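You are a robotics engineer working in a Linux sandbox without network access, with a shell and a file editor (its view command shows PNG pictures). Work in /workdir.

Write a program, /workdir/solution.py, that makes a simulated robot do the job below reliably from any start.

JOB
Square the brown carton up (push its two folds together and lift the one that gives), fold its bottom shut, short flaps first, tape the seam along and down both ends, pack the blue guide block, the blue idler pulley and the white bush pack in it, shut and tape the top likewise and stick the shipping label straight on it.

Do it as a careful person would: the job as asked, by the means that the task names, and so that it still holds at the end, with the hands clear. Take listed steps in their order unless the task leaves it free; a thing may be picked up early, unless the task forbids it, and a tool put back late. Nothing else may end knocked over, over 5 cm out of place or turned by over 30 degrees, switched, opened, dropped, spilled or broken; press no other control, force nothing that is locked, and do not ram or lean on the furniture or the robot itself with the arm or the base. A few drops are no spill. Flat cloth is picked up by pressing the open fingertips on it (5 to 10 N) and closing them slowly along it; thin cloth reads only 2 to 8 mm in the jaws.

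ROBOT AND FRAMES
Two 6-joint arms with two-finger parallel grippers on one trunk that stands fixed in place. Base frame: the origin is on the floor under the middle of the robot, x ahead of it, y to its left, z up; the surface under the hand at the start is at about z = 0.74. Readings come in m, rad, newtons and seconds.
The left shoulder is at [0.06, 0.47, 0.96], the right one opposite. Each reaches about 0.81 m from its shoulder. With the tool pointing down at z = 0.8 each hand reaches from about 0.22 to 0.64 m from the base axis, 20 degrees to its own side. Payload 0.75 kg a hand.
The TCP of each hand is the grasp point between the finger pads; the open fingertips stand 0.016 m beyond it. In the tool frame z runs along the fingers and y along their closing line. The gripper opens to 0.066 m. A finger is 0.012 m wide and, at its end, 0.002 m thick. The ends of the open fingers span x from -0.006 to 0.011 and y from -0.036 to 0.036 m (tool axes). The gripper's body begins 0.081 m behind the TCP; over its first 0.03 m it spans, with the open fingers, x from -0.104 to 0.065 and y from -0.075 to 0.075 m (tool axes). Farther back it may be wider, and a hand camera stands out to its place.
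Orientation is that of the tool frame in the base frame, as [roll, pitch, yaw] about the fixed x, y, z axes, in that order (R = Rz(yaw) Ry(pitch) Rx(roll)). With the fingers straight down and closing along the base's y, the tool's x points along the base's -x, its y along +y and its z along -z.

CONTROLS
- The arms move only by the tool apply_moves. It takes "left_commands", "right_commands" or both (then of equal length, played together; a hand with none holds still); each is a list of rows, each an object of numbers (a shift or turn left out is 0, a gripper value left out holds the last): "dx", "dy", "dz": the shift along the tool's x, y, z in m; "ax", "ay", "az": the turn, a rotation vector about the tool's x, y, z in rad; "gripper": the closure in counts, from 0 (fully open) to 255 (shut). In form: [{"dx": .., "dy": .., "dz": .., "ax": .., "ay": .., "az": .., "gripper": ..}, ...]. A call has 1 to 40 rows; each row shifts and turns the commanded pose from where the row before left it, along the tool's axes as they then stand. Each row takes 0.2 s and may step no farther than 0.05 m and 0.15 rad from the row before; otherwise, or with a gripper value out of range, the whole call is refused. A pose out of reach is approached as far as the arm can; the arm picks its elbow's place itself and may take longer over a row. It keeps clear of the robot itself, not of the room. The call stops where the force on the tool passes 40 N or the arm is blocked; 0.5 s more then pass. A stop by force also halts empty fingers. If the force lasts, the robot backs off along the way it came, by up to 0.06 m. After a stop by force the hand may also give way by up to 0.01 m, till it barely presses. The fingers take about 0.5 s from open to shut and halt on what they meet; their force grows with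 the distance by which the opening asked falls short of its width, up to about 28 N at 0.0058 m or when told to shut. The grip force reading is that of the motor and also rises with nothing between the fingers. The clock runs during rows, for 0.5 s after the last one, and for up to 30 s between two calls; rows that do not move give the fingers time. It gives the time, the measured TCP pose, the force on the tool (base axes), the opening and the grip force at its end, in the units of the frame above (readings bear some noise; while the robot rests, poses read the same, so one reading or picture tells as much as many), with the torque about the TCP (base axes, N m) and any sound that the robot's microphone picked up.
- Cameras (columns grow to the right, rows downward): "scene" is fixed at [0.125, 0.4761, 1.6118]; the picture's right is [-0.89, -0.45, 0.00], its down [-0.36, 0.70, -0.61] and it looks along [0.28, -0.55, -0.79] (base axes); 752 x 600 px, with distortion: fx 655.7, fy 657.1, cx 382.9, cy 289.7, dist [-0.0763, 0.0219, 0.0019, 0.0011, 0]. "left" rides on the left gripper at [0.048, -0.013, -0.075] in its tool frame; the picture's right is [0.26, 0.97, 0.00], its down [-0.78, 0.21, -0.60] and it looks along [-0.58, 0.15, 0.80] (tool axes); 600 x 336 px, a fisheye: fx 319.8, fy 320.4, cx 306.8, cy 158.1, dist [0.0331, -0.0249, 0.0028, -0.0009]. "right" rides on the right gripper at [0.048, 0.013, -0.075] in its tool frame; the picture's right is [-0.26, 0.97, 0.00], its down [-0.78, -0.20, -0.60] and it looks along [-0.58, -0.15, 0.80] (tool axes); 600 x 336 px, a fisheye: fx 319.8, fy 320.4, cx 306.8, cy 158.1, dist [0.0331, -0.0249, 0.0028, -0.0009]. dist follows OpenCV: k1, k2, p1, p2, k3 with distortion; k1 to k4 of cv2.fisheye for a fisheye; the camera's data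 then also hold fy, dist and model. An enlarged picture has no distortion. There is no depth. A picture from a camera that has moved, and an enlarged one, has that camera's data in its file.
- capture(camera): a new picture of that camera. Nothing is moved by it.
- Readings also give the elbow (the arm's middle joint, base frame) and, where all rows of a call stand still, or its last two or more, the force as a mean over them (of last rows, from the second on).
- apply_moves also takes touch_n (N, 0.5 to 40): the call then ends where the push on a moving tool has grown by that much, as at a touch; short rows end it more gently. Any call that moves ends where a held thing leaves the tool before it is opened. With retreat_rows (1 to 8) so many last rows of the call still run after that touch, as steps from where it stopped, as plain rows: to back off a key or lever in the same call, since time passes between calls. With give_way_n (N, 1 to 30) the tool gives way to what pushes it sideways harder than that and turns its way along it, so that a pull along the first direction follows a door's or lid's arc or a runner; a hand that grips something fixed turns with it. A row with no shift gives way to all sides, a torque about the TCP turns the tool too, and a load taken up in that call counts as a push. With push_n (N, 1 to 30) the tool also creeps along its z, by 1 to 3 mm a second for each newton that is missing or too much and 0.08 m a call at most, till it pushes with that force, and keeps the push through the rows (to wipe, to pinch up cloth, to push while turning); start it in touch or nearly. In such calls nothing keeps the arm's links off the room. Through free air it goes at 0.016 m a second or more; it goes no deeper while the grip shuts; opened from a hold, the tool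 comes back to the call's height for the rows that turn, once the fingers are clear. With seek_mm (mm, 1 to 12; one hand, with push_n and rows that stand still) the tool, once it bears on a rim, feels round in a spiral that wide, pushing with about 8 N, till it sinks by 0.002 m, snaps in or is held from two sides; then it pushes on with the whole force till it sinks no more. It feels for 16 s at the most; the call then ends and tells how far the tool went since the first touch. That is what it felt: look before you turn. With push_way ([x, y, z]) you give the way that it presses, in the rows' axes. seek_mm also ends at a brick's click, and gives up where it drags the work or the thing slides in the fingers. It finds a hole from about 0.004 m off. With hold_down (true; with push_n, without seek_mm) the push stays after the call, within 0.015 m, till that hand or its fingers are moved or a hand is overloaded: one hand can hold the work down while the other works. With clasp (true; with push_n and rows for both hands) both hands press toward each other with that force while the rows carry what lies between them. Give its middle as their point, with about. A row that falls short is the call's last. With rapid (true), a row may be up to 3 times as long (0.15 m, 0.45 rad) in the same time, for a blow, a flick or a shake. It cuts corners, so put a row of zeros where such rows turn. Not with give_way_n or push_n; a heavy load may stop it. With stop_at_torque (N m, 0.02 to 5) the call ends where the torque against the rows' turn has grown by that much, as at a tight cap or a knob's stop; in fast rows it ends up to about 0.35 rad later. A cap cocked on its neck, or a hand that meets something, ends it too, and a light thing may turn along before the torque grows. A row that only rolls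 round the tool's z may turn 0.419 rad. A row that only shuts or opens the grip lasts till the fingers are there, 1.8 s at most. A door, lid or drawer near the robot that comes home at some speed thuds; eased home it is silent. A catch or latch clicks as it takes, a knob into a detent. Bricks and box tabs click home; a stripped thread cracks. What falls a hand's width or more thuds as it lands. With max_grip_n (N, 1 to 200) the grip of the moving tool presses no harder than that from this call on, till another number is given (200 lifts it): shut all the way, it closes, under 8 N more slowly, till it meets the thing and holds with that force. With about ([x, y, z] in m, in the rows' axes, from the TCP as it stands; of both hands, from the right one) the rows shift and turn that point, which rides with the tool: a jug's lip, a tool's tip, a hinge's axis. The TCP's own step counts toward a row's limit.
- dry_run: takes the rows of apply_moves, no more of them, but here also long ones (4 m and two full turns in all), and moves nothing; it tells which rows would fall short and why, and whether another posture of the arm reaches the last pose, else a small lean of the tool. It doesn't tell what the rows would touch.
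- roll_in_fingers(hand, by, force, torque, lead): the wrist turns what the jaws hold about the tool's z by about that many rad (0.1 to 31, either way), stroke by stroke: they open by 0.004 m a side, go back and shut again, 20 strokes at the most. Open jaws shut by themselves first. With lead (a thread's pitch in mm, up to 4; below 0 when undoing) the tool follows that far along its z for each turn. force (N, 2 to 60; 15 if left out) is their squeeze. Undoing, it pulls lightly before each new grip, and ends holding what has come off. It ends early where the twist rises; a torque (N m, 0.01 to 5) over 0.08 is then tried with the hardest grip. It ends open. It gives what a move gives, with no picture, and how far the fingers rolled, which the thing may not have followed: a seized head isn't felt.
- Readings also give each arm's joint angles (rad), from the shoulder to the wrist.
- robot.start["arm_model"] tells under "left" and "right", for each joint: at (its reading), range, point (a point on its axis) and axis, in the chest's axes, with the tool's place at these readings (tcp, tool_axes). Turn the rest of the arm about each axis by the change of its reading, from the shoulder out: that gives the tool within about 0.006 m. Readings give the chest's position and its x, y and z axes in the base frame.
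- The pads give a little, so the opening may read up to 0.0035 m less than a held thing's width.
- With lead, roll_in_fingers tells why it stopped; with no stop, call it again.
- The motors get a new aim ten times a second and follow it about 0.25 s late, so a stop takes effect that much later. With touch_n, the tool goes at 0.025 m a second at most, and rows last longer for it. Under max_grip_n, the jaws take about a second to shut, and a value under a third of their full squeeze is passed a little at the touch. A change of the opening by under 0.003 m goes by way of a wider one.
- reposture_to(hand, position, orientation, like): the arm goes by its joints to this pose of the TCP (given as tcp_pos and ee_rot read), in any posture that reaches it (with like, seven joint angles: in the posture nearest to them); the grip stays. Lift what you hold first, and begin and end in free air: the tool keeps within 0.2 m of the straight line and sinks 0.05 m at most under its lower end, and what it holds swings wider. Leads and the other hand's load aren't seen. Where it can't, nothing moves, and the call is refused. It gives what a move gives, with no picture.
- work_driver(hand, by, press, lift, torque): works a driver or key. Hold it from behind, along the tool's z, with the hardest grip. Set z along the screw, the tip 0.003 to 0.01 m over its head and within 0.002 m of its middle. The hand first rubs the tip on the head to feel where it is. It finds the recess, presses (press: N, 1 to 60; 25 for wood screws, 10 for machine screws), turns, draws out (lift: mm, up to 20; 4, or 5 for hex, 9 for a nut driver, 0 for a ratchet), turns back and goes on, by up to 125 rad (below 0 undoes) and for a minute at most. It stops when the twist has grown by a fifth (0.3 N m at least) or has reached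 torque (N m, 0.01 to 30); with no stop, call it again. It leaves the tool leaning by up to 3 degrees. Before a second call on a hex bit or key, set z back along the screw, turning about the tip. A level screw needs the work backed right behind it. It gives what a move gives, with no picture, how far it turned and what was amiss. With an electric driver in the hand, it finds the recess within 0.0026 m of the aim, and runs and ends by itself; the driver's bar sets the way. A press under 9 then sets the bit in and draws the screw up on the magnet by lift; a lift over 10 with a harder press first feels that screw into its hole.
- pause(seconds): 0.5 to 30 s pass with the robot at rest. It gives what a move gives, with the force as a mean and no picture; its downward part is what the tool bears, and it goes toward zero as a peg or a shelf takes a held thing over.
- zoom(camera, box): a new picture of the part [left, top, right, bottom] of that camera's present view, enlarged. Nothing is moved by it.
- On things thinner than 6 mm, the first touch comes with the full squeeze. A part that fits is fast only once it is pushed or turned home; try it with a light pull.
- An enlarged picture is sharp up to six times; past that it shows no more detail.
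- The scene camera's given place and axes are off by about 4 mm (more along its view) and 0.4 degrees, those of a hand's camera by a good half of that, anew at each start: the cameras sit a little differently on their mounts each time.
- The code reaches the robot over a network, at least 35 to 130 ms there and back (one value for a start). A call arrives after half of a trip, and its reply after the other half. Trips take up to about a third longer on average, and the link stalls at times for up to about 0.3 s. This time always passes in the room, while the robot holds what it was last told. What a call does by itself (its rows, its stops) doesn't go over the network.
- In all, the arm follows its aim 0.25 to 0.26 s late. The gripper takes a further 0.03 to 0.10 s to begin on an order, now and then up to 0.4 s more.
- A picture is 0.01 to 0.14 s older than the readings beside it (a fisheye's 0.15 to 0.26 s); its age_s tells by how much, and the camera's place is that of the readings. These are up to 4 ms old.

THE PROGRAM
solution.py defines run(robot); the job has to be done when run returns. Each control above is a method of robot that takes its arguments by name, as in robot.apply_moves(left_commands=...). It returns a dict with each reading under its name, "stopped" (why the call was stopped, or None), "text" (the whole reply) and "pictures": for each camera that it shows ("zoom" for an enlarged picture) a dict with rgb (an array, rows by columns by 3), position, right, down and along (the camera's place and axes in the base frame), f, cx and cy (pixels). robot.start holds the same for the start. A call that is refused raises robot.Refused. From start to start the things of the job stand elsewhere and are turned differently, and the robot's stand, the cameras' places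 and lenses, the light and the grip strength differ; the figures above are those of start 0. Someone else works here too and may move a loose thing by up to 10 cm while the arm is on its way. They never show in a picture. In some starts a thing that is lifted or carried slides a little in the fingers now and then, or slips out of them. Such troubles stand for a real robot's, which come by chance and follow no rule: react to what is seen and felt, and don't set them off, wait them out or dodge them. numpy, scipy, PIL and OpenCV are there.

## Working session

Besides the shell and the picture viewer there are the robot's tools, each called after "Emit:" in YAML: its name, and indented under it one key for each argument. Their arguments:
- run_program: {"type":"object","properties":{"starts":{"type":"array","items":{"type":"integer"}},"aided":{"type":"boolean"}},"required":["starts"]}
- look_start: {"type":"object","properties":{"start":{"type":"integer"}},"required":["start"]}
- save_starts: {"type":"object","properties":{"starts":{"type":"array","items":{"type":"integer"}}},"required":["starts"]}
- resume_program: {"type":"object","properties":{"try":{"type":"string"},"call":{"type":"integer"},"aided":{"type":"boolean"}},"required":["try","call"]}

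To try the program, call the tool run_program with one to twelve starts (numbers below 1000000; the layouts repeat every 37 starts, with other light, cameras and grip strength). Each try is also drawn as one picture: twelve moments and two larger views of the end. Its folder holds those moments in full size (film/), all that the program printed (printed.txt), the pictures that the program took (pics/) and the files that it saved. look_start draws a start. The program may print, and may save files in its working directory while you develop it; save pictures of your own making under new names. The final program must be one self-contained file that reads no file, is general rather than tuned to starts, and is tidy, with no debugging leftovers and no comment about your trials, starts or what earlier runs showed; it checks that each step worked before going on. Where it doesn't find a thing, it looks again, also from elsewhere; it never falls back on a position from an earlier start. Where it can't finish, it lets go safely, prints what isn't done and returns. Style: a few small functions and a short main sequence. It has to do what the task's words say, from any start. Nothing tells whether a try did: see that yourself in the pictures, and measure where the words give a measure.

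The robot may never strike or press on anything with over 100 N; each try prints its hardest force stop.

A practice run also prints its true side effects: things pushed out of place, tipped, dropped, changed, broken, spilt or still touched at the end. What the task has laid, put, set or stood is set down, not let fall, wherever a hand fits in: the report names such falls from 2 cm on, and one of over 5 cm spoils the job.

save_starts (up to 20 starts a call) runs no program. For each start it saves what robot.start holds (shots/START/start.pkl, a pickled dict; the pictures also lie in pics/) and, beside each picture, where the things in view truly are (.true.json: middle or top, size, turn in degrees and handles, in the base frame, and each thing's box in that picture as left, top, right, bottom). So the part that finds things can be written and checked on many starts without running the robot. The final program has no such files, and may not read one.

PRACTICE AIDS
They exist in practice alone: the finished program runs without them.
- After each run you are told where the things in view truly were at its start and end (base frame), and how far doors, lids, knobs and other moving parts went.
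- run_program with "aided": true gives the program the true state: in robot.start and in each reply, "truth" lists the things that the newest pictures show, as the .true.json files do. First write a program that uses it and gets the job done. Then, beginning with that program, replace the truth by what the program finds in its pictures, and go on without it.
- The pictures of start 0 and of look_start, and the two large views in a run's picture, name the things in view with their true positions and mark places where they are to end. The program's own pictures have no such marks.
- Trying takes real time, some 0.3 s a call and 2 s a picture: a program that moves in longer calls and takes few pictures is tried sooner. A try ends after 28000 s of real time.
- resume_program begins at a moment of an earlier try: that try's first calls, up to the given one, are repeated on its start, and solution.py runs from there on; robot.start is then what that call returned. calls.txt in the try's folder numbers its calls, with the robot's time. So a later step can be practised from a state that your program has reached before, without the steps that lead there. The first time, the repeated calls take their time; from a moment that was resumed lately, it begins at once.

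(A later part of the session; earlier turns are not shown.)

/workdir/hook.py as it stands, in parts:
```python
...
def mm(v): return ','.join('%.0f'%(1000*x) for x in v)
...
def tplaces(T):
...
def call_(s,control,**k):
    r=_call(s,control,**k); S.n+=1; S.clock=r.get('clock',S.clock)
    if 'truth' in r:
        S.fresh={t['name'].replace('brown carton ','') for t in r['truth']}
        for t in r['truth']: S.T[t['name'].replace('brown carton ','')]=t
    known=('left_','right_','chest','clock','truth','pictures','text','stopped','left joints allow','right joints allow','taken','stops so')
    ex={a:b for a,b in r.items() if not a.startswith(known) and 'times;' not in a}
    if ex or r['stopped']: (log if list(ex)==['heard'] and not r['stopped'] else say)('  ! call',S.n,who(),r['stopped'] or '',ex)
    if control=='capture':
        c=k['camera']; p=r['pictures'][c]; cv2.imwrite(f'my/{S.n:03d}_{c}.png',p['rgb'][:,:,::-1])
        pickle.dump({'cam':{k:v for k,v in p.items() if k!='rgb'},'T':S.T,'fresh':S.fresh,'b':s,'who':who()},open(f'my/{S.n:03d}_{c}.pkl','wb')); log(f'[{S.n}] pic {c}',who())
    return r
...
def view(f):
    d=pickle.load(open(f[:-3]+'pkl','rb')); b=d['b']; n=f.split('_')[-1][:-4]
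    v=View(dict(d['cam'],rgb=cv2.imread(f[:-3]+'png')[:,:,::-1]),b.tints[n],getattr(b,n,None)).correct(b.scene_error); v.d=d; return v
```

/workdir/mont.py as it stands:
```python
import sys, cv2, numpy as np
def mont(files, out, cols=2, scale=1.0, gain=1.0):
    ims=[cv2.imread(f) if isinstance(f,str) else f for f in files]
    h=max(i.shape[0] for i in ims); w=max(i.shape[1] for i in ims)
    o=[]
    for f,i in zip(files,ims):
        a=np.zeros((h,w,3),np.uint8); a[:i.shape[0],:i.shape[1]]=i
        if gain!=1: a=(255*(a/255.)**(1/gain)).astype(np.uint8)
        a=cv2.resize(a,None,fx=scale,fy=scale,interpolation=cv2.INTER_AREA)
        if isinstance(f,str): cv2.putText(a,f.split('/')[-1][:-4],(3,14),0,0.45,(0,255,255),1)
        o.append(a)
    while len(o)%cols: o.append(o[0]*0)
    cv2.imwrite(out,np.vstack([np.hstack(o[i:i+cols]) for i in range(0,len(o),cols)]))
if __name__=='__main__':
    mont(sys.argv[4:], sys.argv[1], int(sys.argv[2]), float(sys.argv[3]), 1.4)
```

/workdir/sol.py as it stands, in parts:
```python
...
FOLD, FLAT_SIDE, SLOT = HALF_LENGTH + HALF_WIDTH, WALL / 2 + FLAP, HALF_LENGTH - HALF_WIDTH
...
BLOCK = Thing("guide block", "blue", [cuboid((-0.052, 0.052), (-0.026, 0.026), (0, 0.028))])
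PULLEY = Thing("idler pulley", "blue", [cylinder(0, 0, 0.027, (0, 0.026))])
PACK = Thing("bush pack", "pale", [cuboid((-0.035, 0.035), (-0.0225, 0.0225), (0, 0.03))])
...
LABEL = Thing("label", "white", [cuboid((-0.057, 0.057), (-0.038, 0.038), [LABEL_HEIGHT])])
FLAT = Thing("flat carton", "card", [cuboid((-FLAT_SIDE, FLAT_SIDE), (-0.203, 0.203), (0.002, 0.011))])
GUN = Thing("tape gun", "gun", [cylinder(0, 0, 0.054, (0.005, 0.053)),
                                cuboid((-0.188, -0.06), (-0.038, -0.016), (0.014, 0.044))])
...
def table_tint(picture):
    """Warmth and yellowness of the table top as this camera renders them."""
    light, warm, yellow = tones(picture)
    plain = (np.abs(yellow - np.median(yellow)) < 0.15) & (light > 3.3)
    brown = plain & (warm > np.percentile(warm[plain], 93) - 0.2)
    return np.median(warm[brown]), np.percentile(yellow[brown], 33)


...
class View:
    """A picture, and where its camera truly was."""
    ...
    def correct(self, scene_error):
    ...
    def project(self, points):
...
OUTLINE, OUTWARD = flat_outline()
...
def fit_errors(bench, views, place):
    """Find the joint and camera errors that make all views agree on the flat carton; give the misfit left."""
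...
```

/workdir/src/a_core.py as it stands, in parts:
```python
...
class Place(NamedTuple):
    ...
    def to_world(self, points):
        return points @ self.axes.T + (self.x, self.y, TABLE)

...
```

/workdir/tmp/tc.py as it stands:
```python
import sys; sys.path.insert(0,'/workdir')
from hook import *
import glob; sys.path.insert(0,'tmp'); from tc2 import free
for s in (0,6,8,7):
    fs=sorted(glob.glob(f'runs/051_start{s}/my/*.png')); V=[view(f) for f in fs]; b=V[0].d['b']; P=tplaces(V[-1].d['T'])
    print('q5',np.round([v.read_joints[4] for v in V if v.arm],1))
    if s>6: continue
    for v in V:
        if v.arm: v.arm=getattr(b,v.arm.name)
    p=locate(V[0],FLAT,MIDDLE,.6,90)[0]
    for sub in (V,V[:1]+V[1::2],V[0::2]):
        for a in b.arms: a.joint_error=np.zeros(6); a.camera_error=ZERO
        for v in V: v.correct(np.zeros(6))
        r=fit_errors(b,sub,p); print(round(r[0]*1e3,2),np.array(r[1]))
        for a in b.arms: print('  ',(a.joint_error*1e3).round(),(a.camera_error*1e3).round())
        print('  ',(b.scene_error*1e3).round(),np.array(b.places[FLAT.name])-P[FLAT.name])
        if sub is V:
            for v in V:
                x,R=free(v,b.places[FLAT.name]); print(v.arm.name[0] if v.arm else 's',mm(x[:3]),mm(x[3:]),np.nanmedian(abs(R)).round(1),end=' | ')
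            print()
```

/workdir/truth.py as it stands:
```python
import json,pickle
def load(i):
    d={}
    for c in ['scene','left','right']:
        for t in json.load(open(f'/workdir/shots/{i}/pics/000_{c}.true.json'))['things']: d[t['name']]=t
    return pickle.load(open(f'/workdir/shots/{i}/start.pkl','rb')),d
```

Emit:
run_program:
  starts: [6,8,1,3]
  aided: true

```text
start 6: the program ran to its end; ended at 238 s after 88 calls; force stops 0; side effects: none; picture: runs/052_start6/film.png
truly, at the start (base frame, m): brown carton middle [0.47, -0.165, 0.742], turned -90.0 degrees; blue guide block middle [0.43, 0.058, 0.754], turned 64.0 degrees; brown carton inside top [0.425, -0.165, 0.828], turned -90.0 degrees; blue idler pulley middle [0.343, 0.202, 0.753], turned 3.0 degrees; white bush pack middle [0.459, 0.184, 0.755], turned -126.0 degrees; shipping label middle [0.585, 0.07, 0.815], turned -90.0 degrees; brown carton left bottom flap middle [0.38, -0.13, 0.749], turned to 0.0 degrees (shut 90.0, open 0.0); brown carton front bottom flap middle [0.376, -0.165, 0.742], turned to 0.0 degrees (shut 90.0, open 0.0); brown carton left wall middle [0.47, -0.13, 0.749], turned to 2.0 degrees (shut 90.0, open 0.0); brown carton back bottom flap middle [0.376, -0.335, 0.752], turned to 0.0 degrees (shut 90.0, open 0.0); label feeder middle [0.611, 0.07, 0.777], turned -90.0 degrees; brown carton right bottom flap middle [0.38, -0.37, 0.745], turned to -0.0 degrees (shut 90.0, open 0.0); brown carton back wall middle [0.47, -0.335, 0.752], turned to 178.0 degrees (shut 90.0, open 0.0); brown carton left top flap middle [0.56, -0.13, 0.749], turned to 0.0 degrees (shut 90.0, open 0.0); brown carton front top flap middle [0.564, -0.165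, 0.742], turned to 0.0 degrees (shut 90.0, open 0.0); brown carton right wall middle [0.47, -0.37, 0.745], turned to 2.0 degrees (shut 90.0, open 0.0)
truly, at the end (base frame, m): blue guide block middle [0.43, 0.058, 0.754], turned 64.0 degrees; brown carton inside top [0.425, -0.165, 0.828], turned -90.0 degrees; blue idler pulley middle [0.343, 0.202, 0.753], turned 3.0 degrees; white bush pack middle [0.459, 0.184, 0.755], turned -126.0 degrees; shipping label middle [0.585, 0.07, 0.815], turned -90.0 degrees
truly, parts that move: brown carton left bottom flap turns from 90 (shut) to 0 (open) degrees: 0 at the start, 0 to 0 on the way, 0 at the end; brown carton front bottom flap turns from 90 (shut) to 0 (open) degrees: 0 at the start, 0 to 0 on the way, 0 at the end; brown carton left wall turns from 90 (shut) to 0 (open) degrees: 2 at the start, 2 to 2 on the way, 2 at the end; brown carton back bottom flap turns from 90 (shut) to 0 (open) degrees: 0 at the start, 0 to 0 on the way, 0 at the end; brown carton right bottom flap turns from 90 (shut) to 0 (open) degrees: -0 at the start, -0 to -0 on the way, -0 at the end; brown carton back wall turns from 90 (shut) to 0 (open) degrees: 178 at the start, 178 to 178 on the way, 178 at the end; brown carton left top flap turns from 90 (shut) to 0 (open) degrees: 0 at the start, 0 to 0 on the way, 0 at the end; brown carton front top flap turns from 90 (shut) to 0 (open) degrees: 0 at the start, 0 to 0 on the way, 0 at the end
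DONE 238s call 88

start 8: the program ran to its end; ended at 253 s after 93 calls; force stops 0; side effects: none; picture: runs/052_start8/film.png
truly, at the start (base frame, m): brown carton middle [0.463, -0.121, 0.742], turned -95.0 degrees; blue guide block middle [0.334, 0.073, 0.754], turned -71.0 degrees; brown carton inside top [0.419, -0.117, 0.828], turned -95.0 degrees; blue idler pulley middle [0.316, 0.175, 0.753], turned -105.0 degrees; white bush pack middle [0.403, 0.222, 0.755], turned 66.0 degrees; shipping label middle [0.527, 0.203, 0.815], turned -95.0 degrees; label feeder middle [0.552, 0.201, 0.777], turned -95.0 degrees; brown carton left bottom flap middle [0.377, -0.079, 0.749], turned to 0.0 degrees (shut 90.0, open 0.0); brown carton front bottom flap middle [0.37, -0.113, 0.742], turned to 0.0 degrees (shut 90.0, open 0.0); brown carton left wall middle [0.466, -0.086, 0.749], turned to 2.0 degrees (shut 90.0, open 0.0); brown carton back bottom flap middle [0.355, -0.282, 0.752], turned to 0.0 degrees (shut 90.0, open 0.0); brown carton right bottom flap middle [0.356, -0.318, 0.745], turned to -0.0 degrees (shut 90.0, open 0.0); brown carton back wall middle [0.449, -0.29, 0.752], turned to 178.0 degrees (shut 90.0, open 0.0); brown carton left top flap middle [0.556, -0.094, 0.749], turned to 0.0 degrees (shut 90.0, open 0.0); brown carton front top flap middle [0.557, -0.129, 0.742], turned to 0.0 degrees (shut 90.0, open 0.0); brown carton right wall middle [0.446, -0.326, 0.745], turned to 2.0 degrees (shut 90.0, open 0.0)
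truly, at the end (base frame, m): brown carton middle [0.463, -0.121, 0.742], turned -95.0 degrees; blue guide block middle [0.334, 0.073, 0.754], turned -71.0 degrees; brown carton inside top [0.419, -0.117, 0.828], turned -95.0 degrees; blue idler pulley middle [0.316, 0.175, 0.753], turned -105.0 degrees; white bush pack middle [0.403, 0.222, 0.755], turned 66.0 degrees; shipping label middle [0.527, 0.203, 0.815], turned -95.0 degrees; label feeder middle [0.552, 0.201, 0.777], turned -95.0 degrees
truly, parts that move: brown carton left bottom flap turns from 90 (shut) to 0 (open) degrees: 0 at the start, 0 to 0 on the way, 0 at the end; brown carton front bottom flap turns from 90 (shut) to 0 (open) degrees: 0 at the start, 0 to 0 on the way, 0 at the end; brown carton left wall turns from 90 (shut) to 0 (open) degrees: 2 at the start, 2 to 2 on the way, 2 at the end; brown carton back bottom flap turns from 90 (shut) to 0 (open) degrees: 0 at the start, 0 to 0 on the way, 0 at the end; brown carton right bottom flap turns from 90 (shut) to 0 (open) degrees: -0 at the start, -0 to -0 on the way, -0 at the end; brown carton back wall turns from 90 (shut) to 0 (open) degrees: 178 at the start, 178 to 178 on the way, 178 at the end; brown carton left top flap turns from 90 (shut) to 0 (open) degrees: 0 at the start, 0 to 0 on the way, 0 at the end; brown carton front top flap turns from 90 (shut) to 0 (open) degrees: 0 at the start, 0 to 0 on the way, 0 at the end
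DONE 252s call 93 C 464,-121,827 y-5 up-0.01

start 1: the program ran to its end; ended at 238 s after 89 calls; force stops 0; side effects: none; picture: runs/052_start1/film.png
truly, at the start (base frame, m): brown carton middle [0.45, -0.155, 0.742], turned -90.0 degrees; blue guide block middle [0.378, 0.03, 0.754], turned -68.0 degrees; brown carton inside top [0.406, -0.155, 0.828], turned -90.0 degrees; blue idler pulley middle [0.316, 0.17, 0.753], turned -32.0 degrees; white bush pack middle [0.354, 0.281, 0.755], turned -55.0 degrees; shipping label middle [0.543, 0.147, 0.815], turned -96.0 degrees; brown carton left bottom flap middle [0.36, -0.12, 0.749], turned to 0.0 degrees (shut 90.0, open 0.0); brown carton front bottom flap middle [0.356, -0.156, 0.742], turned to 0.0 degrees (shut 90.0, open 0.0); brown carton left wall middle [0.45, -0.12, 0.749], turned to 2.0 degrees (shut 90.0, open 0.0); label feeder middle [0.569, 0.145, 0.777], turned -96.0 degrees; brown carton back bottom flap middle [0.357, -0.325, 0.752], turned to 0.0 degrees (shut 90.0, open 0.0); brown carton back wall middle [0.451, -0.325, 0.752], turned to 178.0 degrees (shut 90.0, open 0.0); brown carton right bottom flap middle [0.361, -0.361, 0.745], turned to -0.0 degrees (shut 90.0, open 0.0); brown carton left top flap middle [0.54, -0.119, 0.749], turned to 0.0 degrees (shut 90.0, open 0.0); brown carton front top flap middle [0.544, -0.155, 0.742], turned to 0.0 degrees (shut 90.0, open 0.0); brown carton right wall middle [0.451, -0.36, 0.745], turned to 2.0 degrees (shut 90.0, open 0.0)
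truly, at the end (base frame, m): blue guide block middle [0.378, 0.03, 0.754], turned -68.0 degrees; brown carton inside top [0.406, -0.155, 0.828], turned -90.0 degrees; blue idler pulley middle [0.316, 0.17, 0.753], turned -32.0 degrees; white bush pack middle [0.354, 0.281, 0.755], turned -55.0 degrees; shipping label middle [0.543, 0.147, 0.815], turned -96.0 degrees
truly, parts that move: brown carton left bottom flap turns from 90 (shut) to 0 (open) degrees: 0 at the start, 0 to 0 on the way, 0 at the end; brown carton front bottom flap turns from 90 (shut) to 0 (open) degrees: 0 at the start, 0 to 0 on the way, 0 at the end; brown carton left wall turns from 90 (shut) to 0 (open) degrees: 2 at the start, 2 to 2 on the way, 2 at the end; brown carton back bottom flap turns from 90 (shut) to 0 (open) degrees: 0 at the start, 0 to 0 on the way, 0 at the end; brown carton back wall turns from 90 (shut) to 0 (open) degrees: 178 at the start, 178 to 178 on the way, 178 at the end; brown carton right bottom flap turns from 90 (shut) to 0 (open) degrees: -0 at the start, -0 to -0 on the way, -0 at the end; brown carton left top flap turns from 90 (shut) to 0 (open) degrees: 0 at the start, 0 to 0 on the way, 0 at the end; brown carton front top flap turns from 90 (shut) to 0 (open) degrees: 0 at the start, 0 to 0 on the way, 0 at the end
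DONE 238s call 89

start 3: the program ran to its end; ended at 68 s after 31 calls; force stops 0; side effects: none; picture: runs/052_start3/film.png
truly, at the start (base frame, m): brown carton middle [0.49, -0.172, 0.742], turned -75.0 degrees; blue guide block middle [0.449, 0.083, 0.754], turned -141.0 degrees; brown carton inside top [0.447, -0.184, 0.828], turned -75.0 degrees; blue idler pulley middle [0.318, 0.234, 0.753], turned 58.0 degrees; white bush pack middle [0.319, 0.038, 0.755], turned -160.0 degrees; shipping label middle [0.576, 0.068, 0.815], turned -78.0 degrees; brown carton front bottom flap middle [0.399, -0.196, 0.742], turned to 0.0 degrees (shut 90.0, open 0.0); brown carton left bottom flap middle [0.394, -0.161, 0.749], turned to 0.0 degrees (shut 90.0, open 0.0); brown carton back bottom flap middle [0.442, -0.36, 0.752], turned to 0.0 degrees (shut 90.0, open 0.0); brown carton left wall middle [0.481, -0.138, 0.749], turned to 2.0 degrees (shut 90.0, open 0.0); brown carton right bottom flap middle [0.455, -0.393, 0.745], turned to -0.0 degrees (shut 90.0, open 0.0); label feeder middle [0.601, 0.074, 0.777], turned -78.0 degrees; brown carton back wall middle [0.533, -0.336, 0.752], turned to 178.0 degrees (shut 90.0, open 0.0); brown carton right wall middle [0.542, -0.371, 0.745], turned to 2.0 degrees (shut 90.0, open 0.0); brown carton left top flap middle [0.568, -0.115, 0.749], turned to 0.0 degrees (shut 90.0, open 0.0); brown carton front top flap middle [0.581, -0.148, 0.742], turned to 0.0 degrees (shut 90.0, open 0.0)
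truly, at the end (base frame, m): blue guide block middle [0.449, 0.083, 0.754], turned -141.0 degrees; brown carton inside top [0.447, -0.184, 0.828], turned -75.0 degrees; blue idler pulley middle [0.318, 0.234, 0.753], turned 58.0 degrees; white bush pack middle [0.319, 0.038, 0.755], turned -160.0 degrees; shipping label middle [0.576, 0.068, 0.815], turned -78.0 degrees; brown carton left bottom flap middle [0.394, -0.161, 0.749], turned to 0.0 degrees (shut 90.0, open 0.0); brown carton front bottom flap middle [0.399, -0.196, 0.742], turned to 0.0 degrees (shut 90.0, open 0.0); brown carton left wall middle [0.481, -0.138, 0.749], turned to 2.0 degrees (shut 90.0, open 0.0); brown carton back bottom flap middle [0.442, -0.36, 0.752], turned to 0.0 degrees (shut 90.0, open 0.0); brown carton left top flap middle [0.568, -0.115, 0.749], turned to 0.0 degrees (shut 90.0, open 0.0); brown carton back wall middle [0.533, -0.336, 0.752], turned to 178.0 degrees (shut 90.0, open 0.0); brown carton front top flap middle [0.581, -0.148, 0.742], turned to 0.0 degrees (shut 90.0, open 0.0); brown carton right bottom flap middle [0.455, -0.393, 0.745], turned to -0.0 degrees (shut 90.0, open 0.0); brown carton right wall middle [0.542, -0.371, 0.745], turned to 2.0 degrees (shut 90.0, open 0.0); brown carton back top flap middle [0.624, -0.312, 0.752], turned to 0.0 degrees (shut 90.0, open 0.0); label feeder middle [0.601, 0.074, 0.777], turned -78.0 degrees
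truly, parts that move: brown carton front bottom flap turns from 90 (shut) to 0 (open) degrees: 0 at the start, 0 to 0 on the way, 0 at the end; brown carton left bottom flap turns from 90 (shut) to 0 (open) degrees: 0 at the start, 0 to 0 on the way, 0 at the end; brown carton back bottom flap turns from 90 (shut) to 0 (open) degrees: 0 at the start, 0 to 0 on the way, 0 at the end; brown carton left wall turns from 90 (shut) to 0 (open) degrees: 2 at the start, 2 to 2 on the way, 2 at the end; brown carton right bottom flap turns from 90 (shut) to 0 (open) degrees: -0 at the start, -0 to -0 on the way, -0 at the end; brown carton back wall turns from 90 (shut) to 0 (open) degrees: 178 at the start, 178 to 178 on the way, 178 at the end; brown carton right wall turns from 90 (shut) to 0 (open) degrees: 2 at the start, 2 to 2 on the way, 2 at the end; brown carton left top flap turns from 90 (shut) to 0 (open) degrees: 0 at the start, 0 to 0 on the way, 0 at the end
  ! call 31 stand_clear<calib stopped in row 5 (left hand): the arm was blocked; the commanded pose is now the measured one {}
FAILED step 0 call 31 68s: an arm was stopped on its way  lw2 rw2
```

```bash
cd /workdir && tail -22 runs/052_start3/log.txt | cut -c1-150; sed -i 's/051_start/052_start/; s/for s in (0,6,8,7)/for s in (6,8,1)/; s/if s>6: continue/pass/' tmp/tc.py; python3 tmp/tc.py; python3 -c "
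import hook,glob
for f in sorted(glob.glob('runs/052_start3/my/*t.png')): print(hook.view(f).read_joints)"; ls runs/052_start3/film
```

```text
[24] pic left look_closely<calib
[25] 58s look_closely<calib | l 468,-183,1011 e -1,-2,6 f -3,7,1 o66 || C 490,-172,827 y15 up-0.00 lw2 rw2
[27] pic left look_closely<calib
[28] 64s look_closely<calib | l 372,-204,981 e 1,0,49 f -10,14,6 o66 ||  lw2 rw2
[30] pic left look_closely<calib
  ! call 31 stand_clear<calib stopped in row 5 (left hand): the arm was blocked; the commanded pose is now the measured one {}
[31] 68s stand_clear<calib | l 373,-202,947 e 0,0,0 f -0,-0,0 o66 ||  lw2 rw2
FAILED step 0 call 31 68s: an arm was stopped on its way  lw2 rw2
Traceback (most recent call last):
  File "/workdir/hook.py", line 81, in run
    import extra; getattr(extra,OPT['x'])(b)
                  ~~~~~~~~~~~~~~~~~~~~~~~^^^
  File "/workdir/extra.py", line 9, in calib
    b.stand_clear([arm],p.to_world(FLAT.corners))
    ~~~~~~~~~~~~~^^^^^^^^^^^^^^^^^^^^^^^^^^^^^^^^
  File "/workdir/sol.py", line 578, in stand_clear
    self.travel({arm: [folded(arm, waist)] for arm, waist in waists.items()}, HIGH + 0.05)
    ~~~~~~~~~~~^^^^^^^^^^^^^^^^^^^^^^^^^^^^^^^^^^^^^^^^^^^^^^^^^^^^^^^^^^^^^^^^^^^^^^^^^^^
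  File "/workdir/sol.py", line 356, in travel
    raise Failed("an arm was stopped on its way")
sol.Failed: an arm was stopped on its way

q5 [ 1.6  0.6  1.5  1.5  0.6  0.8  1.6  1.4 -0.5  0.6 -0.8  1.9  1.4 -1.1  1.6  1.7 -0.4  1.7  1.3  1.2 -1.2  1.9  1.8  0.3 -1. ]
0.66 [146  84 121 115 105 106 112 135 138  89 100 106 100  67 103 132  73 125  88 127 115  92  78  95  84  92 146]
   [-9. -5.  7. 36. 11. 43.] [-4.  2.  4.]
   [-14.  -8.   6.  51.  -1.  30.] [-4. -3.  0.]
   [ 3.  5. 12. -0.  1. -3.] [-0.002  0.001  0.089]
s -1,-3,-4 4,-2,1 0.3 | l -2,-1,5 2,7,1 0.4 | l 2,-1,-0 3,5,-2 0.4 | l -1,2,-2 -2,-3,4 0.4 | l 3,1,-3 -5,4,-4 0.3 | l -2,-2,1 6,-3,-1 0.3 | l 1,-2,3 5,3,2 0.3 | l 1,2,-2 -6,0,-3 0.5 | l 6,-0,5 3,15,-1 0.4 | l 6,0,-3 -6,6,-9 0.3 | l 9,-0,4 2,24,-5 0.4 | l -0,-0,1 -0,2,-1 0.3 | r 5,-1,2 2,11,1 0.4 | r 5,-4,-2 11,12,6 0.2 | r 5,-4,-1 10,10,1 0.2 | r 1,-5,-2 14,3,3 0.3 | r -18,-6,-2 26,-52,-8 0.4 | r 9,1,7 -0,22,-2 0.3 | r -0,2,-2 -8,3,1 0.3 | r 1,-4,1 7,6,3 0.3 | r 3,-4,-1 9,8,5 0.3 | r 3,-2,3 5,10,4 0.4 | r -3,-1,-1 1,-9,-3 0.4 | r 5,-6,-7 16,5,4 0.3 | r -8,2,-0 -4,-23,-1 0.4 | r 2,-4,-1 9,5,6 0.3 | s -1,-3,-4 5,-2,1 0.3 | 
0.63 [153  86 116 105 135  89 106  67 132 125 127  92  95  91]
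   [-11.  -2.   3.  37.  11.  42.] [-4.  2.  3.]
   [-15.  -5.   6.  51.  -1.  31.] [-3. -2. -1.]
   [ 2.  5. 11. -2.  2. -2.] [-0.002  0.     0.002]
0.56 [146 121 105 112 140 100 100 103  74  87 115  78  84 146]
   [-7. -9. 16. 36.  8. 45.] [-4.  2.  3.]
   [-10. -16.   8.  52.   1.  35.] [-7. -2.  2.]
   [ 2.  4. 13.  0.  1. -2.] [-0.002  0.004  0.045]
q5 [ 1.5  0.7  1.5  1.9  1.1 -0.7  1.8  1.5 -0.3 -1.7  0.7 -0.7  1.8  1.4 -1.1  1.6  1.7 -0.4  1.8  1.3  1.2 -1.2  1.8  1.7  0.3 -1. ]
0.61 [130  74 106 119 133  93 104 121  97  87 102  85 118 125  66  80 124  85 117  83 115 117  73  94 104  87  95 130]
   [-21.   3.   5.  33. -37. -12.] [-3.  3.  5.]
   [ -3.  -6.   7. -17.  12.  42.] [-3. -1.  4.]
   [  4.   7. -10.  -2.  -0.   5.] [-0.002 -0.005 -0.309]
s 2,-5,-2 5,1,3 0.3 | l 41,-5,108 26,218,1 0.3 | l -1,-1,3 3,1,1 0.3 | l 0,-1,0 3,-0,1 0.4 | l -2,-1,-0 1,-3,0 0.3 | l -2,-2,-0 4,-1,-0 0.3 | l 2,-2,2 3,4,5 0.3 | l -0,0,2 3,-1,-1 0.5 | l 4,-2,5 6,12,2 0.5 | l 6,2,1 -4,9,-2 0.2 | l -3,-2,1 2,-5,3 0.3 | l -4,-2,-0 4,-7,2 0.5 | l 0,-1,0 6,-0,1 0.4 | r 1,2,1 -3,4,0 0.3 | r 2,-2,-1 6,7,6 0.3 | r 8,-3,-2 6,19,-1 0.3 | r -0,-2,-2 4,-1,-3 0.3 | r 4,1,-0 -5,12,1 0.5 | r 5,1,5 -2,13,-2 0.3 | r -3,4,-2 -11,-8,-1 0.5 | r -0,-1,0 2,-1,0 0.3 | r -3,-0,-2 2,-6,-3 0.4 | r 91,-55,38 111,216,73 0.4 | r 0,1,-1 -4,1,-2 0.5 | r -1,-1,-3 7,-4,-1 0.4 | r -3,2,0 -4,-6,1 0.5 | r -0,-3,-1 7,-2,2 0.3 | s 2,-5,-2 5,1,2 0.3 | 
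0.54 [130  73 120  92 120  88  86 125  80  85  82 117  95  87 130]
   [-23.  11.  -8.  33. -31. -11.] [-2.  4.  3.]
   [ -3.  -4.   9. -16.  11.  45.] [-3.  0.  3.]
   [  4.   7. -10.  -2.   0.   6.] [-0.003 -0.005 -0.372]
0.54 [130 105 133 104  98 104 118  66 124 117 115  72 104  95]
   [-23.  -1.  11.  34. -37. -15.] [-3.  1.  4.]
   [  0.  -6.   8. -17.  12.  45.] [-3.  0.  4.]
   [ 2.  5. -9. -3.  0.  4.] [-0.004 -0.004 -0.271]
q5 [ 1.6  0.5  1.4  1.8  0.9  0.8  1.6  1.5 -0.5  0.6 -0.8  1.8  1.4 -1.1  1.6  1.7 -0.5  1.7  1.3  1.2 -1.3  1.9  1.8  0.3 -1. ]
0.67 [130 105 110 117 121 107 112 135 140  77  94 102 122  67 103 113  76 112  80 115 114  81  86 110  99 100 130]
   [-4. -1. -1. 16. 29. 11.] [-6.  3.  4.]
   [ 17.  -1.   4. -46.   7.   3.] [-2. -3.  2.]
   [ 0.  4.  9.  9. -3.  1.] [-0.002  0.     0.459]
s -0,-4,-4 5,-2,1 0.3 | l 1,-2,4 3,7,2 0.5 | l 4,2,-0 -7,8,-3 0.3 | l 4,3,-1 -5,4,-5 0.4 | l -1,1,-4 -6,1,-1 0.3 | l -4,1,-1 -1,-7,-3 0.3 | l 4,1,2 -0,9,-2 0.3 | l 5,2,-1 -5,4,-5 0.4 | l 7,-1,3 3,17,-4 0.5 | l 0,1,4 3,6,-4 0.2 | l -2,-1,-1 3,-7,-2 0.5 | l 3,1,0 -2,6,-3 0.3 | r 2,2,-0 -8,5,2 0.3 | r 3,-3,-0 6,10,4 0.2 | r -1,2,-2 -5,-2,3 0.4 | r -2,-0,-2 3,-4,-1 0.4 | r 4,3,-1 -9,16,4 0.5 | r 6,3,6 -5,18,-2 0.3 | r -3,6,-3 -20,-3,0 0.5 | r -0,-0,0 1,-1,3 0.4 | r 0,1,-2 0,0,-1 0.3 | r 19,-12,27 15,68,20 0.5 | r -1,-1,2 5,-6,-3 0.5 | r 0,-1,-3 5,-1,-3 0.4 | r 1,1,1 -4,1,-0 0.4 | r -2,-0,-1 0,-5,0 0.2 | s -1,-4,-4 5,-2,1 0.3 | 
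0.61 [130 105 115 107 135  77 102  66 111  54 113  49 110  98]
   [-5. -4.  2. 15. 30. 11.] [-7.  4.  5.]
   [ 17.  -1.   6. -47.   8.   4.] [-2. -3.  1.]
   [-0.  2.  8.  6. -4.  2.] [-0.003 -0.     0.48 ]
0.56 [130 109 121 112 141  94 122 104  76  80 114  85  98 130]
   [-3. -0.  2. 15. 27. 13.] [-5.  2.  4.]
   [ 20.   5.   1. -48.   8.   9.] [-1. -2.  1.]
   [-0.  3.  9.  9. -3.  2.] [-0.003  0.001  0.403]
[-1.016  0.855  0.625 -0.175  0.443 -2.672]
[-1.035  0.682  0.89  -0.621  1.178 -0.719]
[-0.853  0.822  0.674  0.035  1.52   0.859]
[-1.244  0.939  0.487 -0.161  0.757 -1.799]
[-0.883  0.888  0.634 -0.524  1.539 -0.077]
[-1.466  0.77   0.855  1.386  1.37   1.337]
[-0.826  0.841  0.934  1.604 -0.522  1.899]
[-1.129  0.958  0.635  0.96   0.529  2.164]
[-0.962  1.096  0.351  2.313 -0.946  2.049]
00_0s.png
01_6s.png
02_7s.png
03_13s.png
04_19s.png
05_24s.png
06_37s.png
07_47s.png
08_53s.png
09_58s.png
10_65s.png
11_68s.png
```

```bash
cd /workdir && head -2 runs/052_start3/log.txt; python3 mont.py tmp/a.png 2 0.8 runs/052_start3/film/{09,10}*.png; cat > tmp/tc3.py <<'E'
import sys; sys.path.insert(0,'/workdir')
from hook import *
import glob
O0=OUTLINE.copy(); D=[]
for s in (6,8,1):
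    fs=sorted(glob.glob(f'runs/052_start{s}/my/*.png')); V=[view(f) for f in fs][:-1]; b=V[0].d['b']; P=tplaces(V[-1].d['T'])
    for v in V:
        if v.arm: v.arm=getattr(b,v.arm.name)
    D.append((b,V,P[FLAT.name]))
slot=(abs(O0[:,1]-SLOT)<.005)&(OUTWARD[:,0]==0)
for dl,dz in ((0,0),(.001,0),(0,.003),(.001,.002),(-.001,0)):
    OUTLINE[:]=O0+dl*OUTWARD*~slot[:,None]+dz*Z
    print(dl,dz)
    for b,V,P in D:
        r=fit_errors(b,V,P); print('  ',round(r[0]*1e3,2),[mm(a.camera_error) for a in b.arms],[mm(a.joint_error) for a in b.arms],mm(b.scene_error[:3]),mm(np.array(b.places[FLAT.name])-P))
E
python3 tmp/tc3.py
```

```text
[1] 6s stand_clear<calib | l 313,378,1053 e -0,0,3 f 3,-2,1 o66 | r -9,-210,1047 e 1,-0,-3 f 0,0,0 o66 || C 490,-172,827 y15 up-0.00
[3] pic scene calib<<module>
0 0
   0.7 ['-4,2,4', '-4,-3,0'] ['-9,-5,7,36,11,43', '-14,-8,6,51,-1,29'] 3,4,12 -2,1,90
   0.64 ['-3,3,5', '-3,-1,4'] ['-21,3,4,33,-37,-12', '-3,-6,7,-17,12,42'] 3,5,-9 -2,-5,-300
   0.69 ['-6,2,4', '-2,-3,2'] ['-4,-1,-1,16,29,11', '17,-1,4,-46,7,3'] 0,2,9 -2,0,463
0.001 0
   0.62 ['-3,1,2', '-3,-2,-1'] ['-8,-4,7,36,11,43', '-14,-8,5,51,-1,29'] 2,3,6 -1,2,109
   0.6 ['-1,2,3', '-2,-0,3'] ['-21,2,5,33,-37,-12', '-3,-6,7,-17,12,42'] 2,5,-14 -2,-4,-274
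   0.66 ['-4,2,3', '-1,-3,1'] ['-3,-0,-1,17,29,12', '17,-1,3,-47,8,3'] -0,1,3 -2,1,460
0 0.003
   0.7 ['-5,2,4', '-4,-3,0'] ['-9,-12,12,36,11,43', '-14,-19,11,50,-1,28'] 3,3,9 -2,1,131
   0.69 ['-3,3,5', '-3,-1,4'] ['-21,-4,8,33,-37,-14', '-3,-15,12,-17,12,40'] 3,4,-11 -2,-5,-208
   0.73 ['-6,2,5', '-2,-4,2'] ['-4,-8,4,16,29,10', '17,-11,9,-47,8,1'] 0,1,7 -2,0,535
0.001 0.002
   0.63 ['-3,1,2', '-3,-3,-1'] ['-8,-9,10,36,11,43', '-14,-15,9,51,-1,28'] 2,2,4 -1,2,137
   0.62 ['-1,2,3', '-1,-1,3'] ['-21,-2,8,33,-37,-13', '-3,-12,10,-17,12,41'] 3,4,-15 -2,-4,-213
   0.66 ['-5,2,3', '-1,-3,1'] ['-4,-5,2,17,29,11', '16,-8,7,-47,8,1'] -0,1,2 -2,0,510
-0.001 0
   0.77 ['-6,2,5', '-6,-3,1'] ['-9,-5,8,35,10,42', '-14,-9,7,51,-0,30'] 3,5,17 -2,1,111
   0.7 ['-5,3,6', '-5,-1,5'] ['-22,3,4,33,-37,-12', '-3,-5,8,-17,12,42'] 3,5,-3 -3,-5,-317
   0.75 ['-8,3,6', '-4,-4,3'] ['-4,-1,-1,16,29,11', '17,-1,4,-46,7,4'] 0,2,15 -2,0,449
```

View /workdir/tmp/a.png

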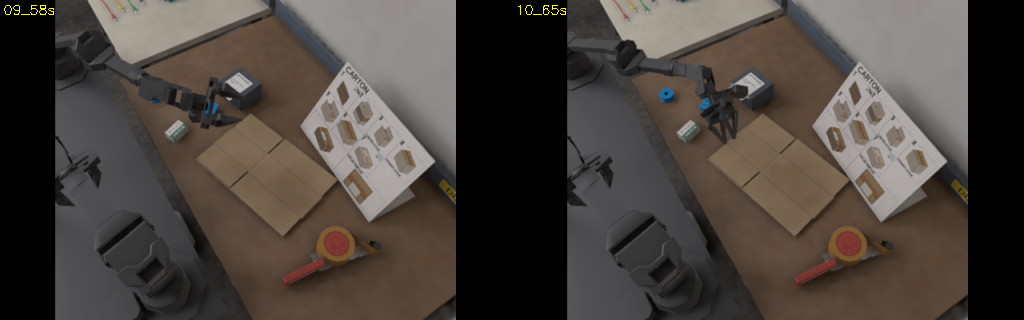

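```bash
cd /workdir && python3 -c "
import hook,glob,numpy as np
for s in (3,6,8,1):
  for f in sorted(glob.glob(f'runs/052_start{s}/my/*t.png')):
    a=hook.view(f).arm
    if s==3 or abs(a.read_joints-a.aim_joints).max()>.02: print(s,a.name[0],a.aim_joints,((a.read_joints-a.aim_joints)*1e3).round())"; sed -n 26,31p runs/052_start3/calls.txt | cut -c1-300
```

```text
3 l [-1.014  0.854  0.639 -0.172  0.431 -2.672] [ -2.   1. -14.  -3.  12.  -0.]
3 l [-1.034  0.684  0.876 -0.623  1.187 -0.722] [-1. -2. 14.  2. -9.  3.]
3 l [-0.857  0.823  0.689  0.033  1.513  0.854] [  4.  -1. -15.   2.   7.   5.]
3 l [-1.242  0.922  0.54  -0.171  0.736 -1.794] [ -2.  17. -53.  10.  21.  -5.]
3 l [-0.885  0.895  0.638 -0.528  1.535 -0.074] [ 2. -7. -4.  4.  4. -3.]
3 l [-1.46   0.758  0.862  1.377  1.365  1.336] [-6. 12. -7.  9.  5.  1.]
3 l [-0.83   0.836  0.941  1.601 -0.519  1.894] [ 4.  5. -7.  3. -3.  5.]
3 l [-1.125  0.951  0.662  0.975  0.515  2.148] [ -4.   7. -27. -15.  14.  16.]
3 l [-0.965  1.146  0.381  2.302 -0.932  2.063] [  3. -50. -30.  11. -14. -14.]
6 l [-1.72   1.19   0.668  1.836  1.561  1.493] [  1.  20. -38.   9.  -4.  20.]
6 l [-1.038  0.863  0.58  -0.132  0.567 -2.715] [ -0.  17. -25.   8.  11.  -8.]
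6 l [-1.     0.97   0.367 -0.661  1.449 -0.945] [ -2.  23. -58.   8.  22.  -8.]
6 l [-1.167  0.966  0.468 -0.315  0.81  -1.817] [ -4.  10. -23.  11.  14.  -9.]
6 l [-0.91   0.949  0.54  -0.519  1.629 -0.129] [  4.  18. -27.   2.  19.  -2.]
6 r [ 1.048 -0.385  2.317  1.871 -0.455  0.752] [ -4.  -9.   1. -21.   5.  26.]
6 r [0.5   0.031 1.997 0.152 0.272 2.701] [ -4.  -7.   5.  24.  -5. -18.]
8 l [-1.559  1.189  0.595  1.663  1.472  1.471] [ -1.  21. -36.   6.  -4.  16.]
8 l [-1.015  0.896  0.475 -0.105  0.732 -2.747] [ -3.  31. -46.   4.  12.   0.]
8 l [-0.949  0.957  0.406 -0.696  1.48  -0.984] [ -2.  41. -90.   8.  37. -23.]
8 l [-0.872  1.002  0.364 -0.064  1.853  0.668] [ -2.  35. -76.   6.  35.  -3.]
8 l [-0.936  0.832  0.489  0.398  1.059  2.255] [  1.  25. -30.   3.  14.  12.]
8 l [-0.89   1.04   0.372 -0.517  1.762 -0.206] [  2.  30. -67.  -1.  29. -14.]
8 l [-1.374  0.965  0.389  1.142  1.49   1.708] [ -3.  21. -19.   5.   2.  15.]
8 l [-1.126  0.96   0.56   0.646  0.726  2.523] [ -8.  10. -33.  -5.  16.  13.]
8 r [0.585 0.088 1.924 0.142 0.288 2.712] [ -2.  -6.   8.  31.  -5. -24.]
1 l [-1.741  1.172  0.704  1.836  1.568  1.477] [ -3.  17. -36.  11.  -1.  17.]
1 l [-1.017  0.923  0.459 -0.664  1.414 -0.917] [ -1.  18. -45.   4.  14.  -5.]
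1 l [-0.87   0.971  0.418 -0.134  1.794  0.664] [  3.  34. -79.   1.  35.   1.]
1 l [-0.929  0.911  0.406  0.162  0.835  2.661] [ -3.  37. -64.   7.  22.  -1.]
1 l [-1.186  0.932  0.534 -0.325  0.78  -1.803] [ -1.  23. -33.   9.  19. -10.]
1 l [-1.438  0.952  0.443  1.208  1.443  1.629] [ -2.  55. -82.  -2.  11.  38.]
1 r [ 1.087 -0.432  2.352  1.893 -0.483  0.736] [  2. -18.   9. -24.   1.  28.]
26 59.4 s pause
27 59.5 s capture
28 64.5 s apply_moves
29 65.9 s pause
30 66.1 s capture
31 67.7 s apply_moves
```

```bash
cd /workdir && cat > tmp/lay.py <<'E'
import sys; sys.path.insert(0,'/workdir')
from hook import *
from truth import load
from mont import mont
ims=[]
px=lambda P:np.c_[(.55-P[:,1])*250,(.85-P[:,0])*250].astype('i4')
for i in range(37):
    st,T=load(i); P=tplaces(T); pic=st['pictures']['scene']; v=View(pic,table_tint(pic)).correct(np.zeros(6))
    G=np.stack(np.meshgrid(.85-np.arange(175)/250,.55-np.arange(350)/250,[.74],indexing='ij'),-1)[:,:,0]; u=v.project(G).astype('f4')
    im=cv2.remap(pic['rgb'][:,:,::-1].copy(),u[1],u[0],1)
    for th,c in zip((FLAT,GUN,LABEL,BLOCK,PULLEY,PACK),((0,255,255),(0,0,255),(255,255,255),(255,200,0),(255,200,0),(0,255,0))):
        if th.name in P:
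            for s in th.solids: cv2.polylines(im,[cv2.convexHull(px(P[th.name].to_world(s)))],1,c,1)
    for y in np.arange(-.6,.5,.2): cv2.circle(im,tuple(px(np.array([[.4,y]]))[0].tolist()),3 if abs(y)<.01 else 1,(255,0,255),-1)
    cv2.putText(im,str(i),(3,14),0,.5,(0,255,0),2); ims.append(im)
mont(ims,'tmp/a.png',5,1)
E
python3 tmp/lay.py
```

```text
(no output)
```

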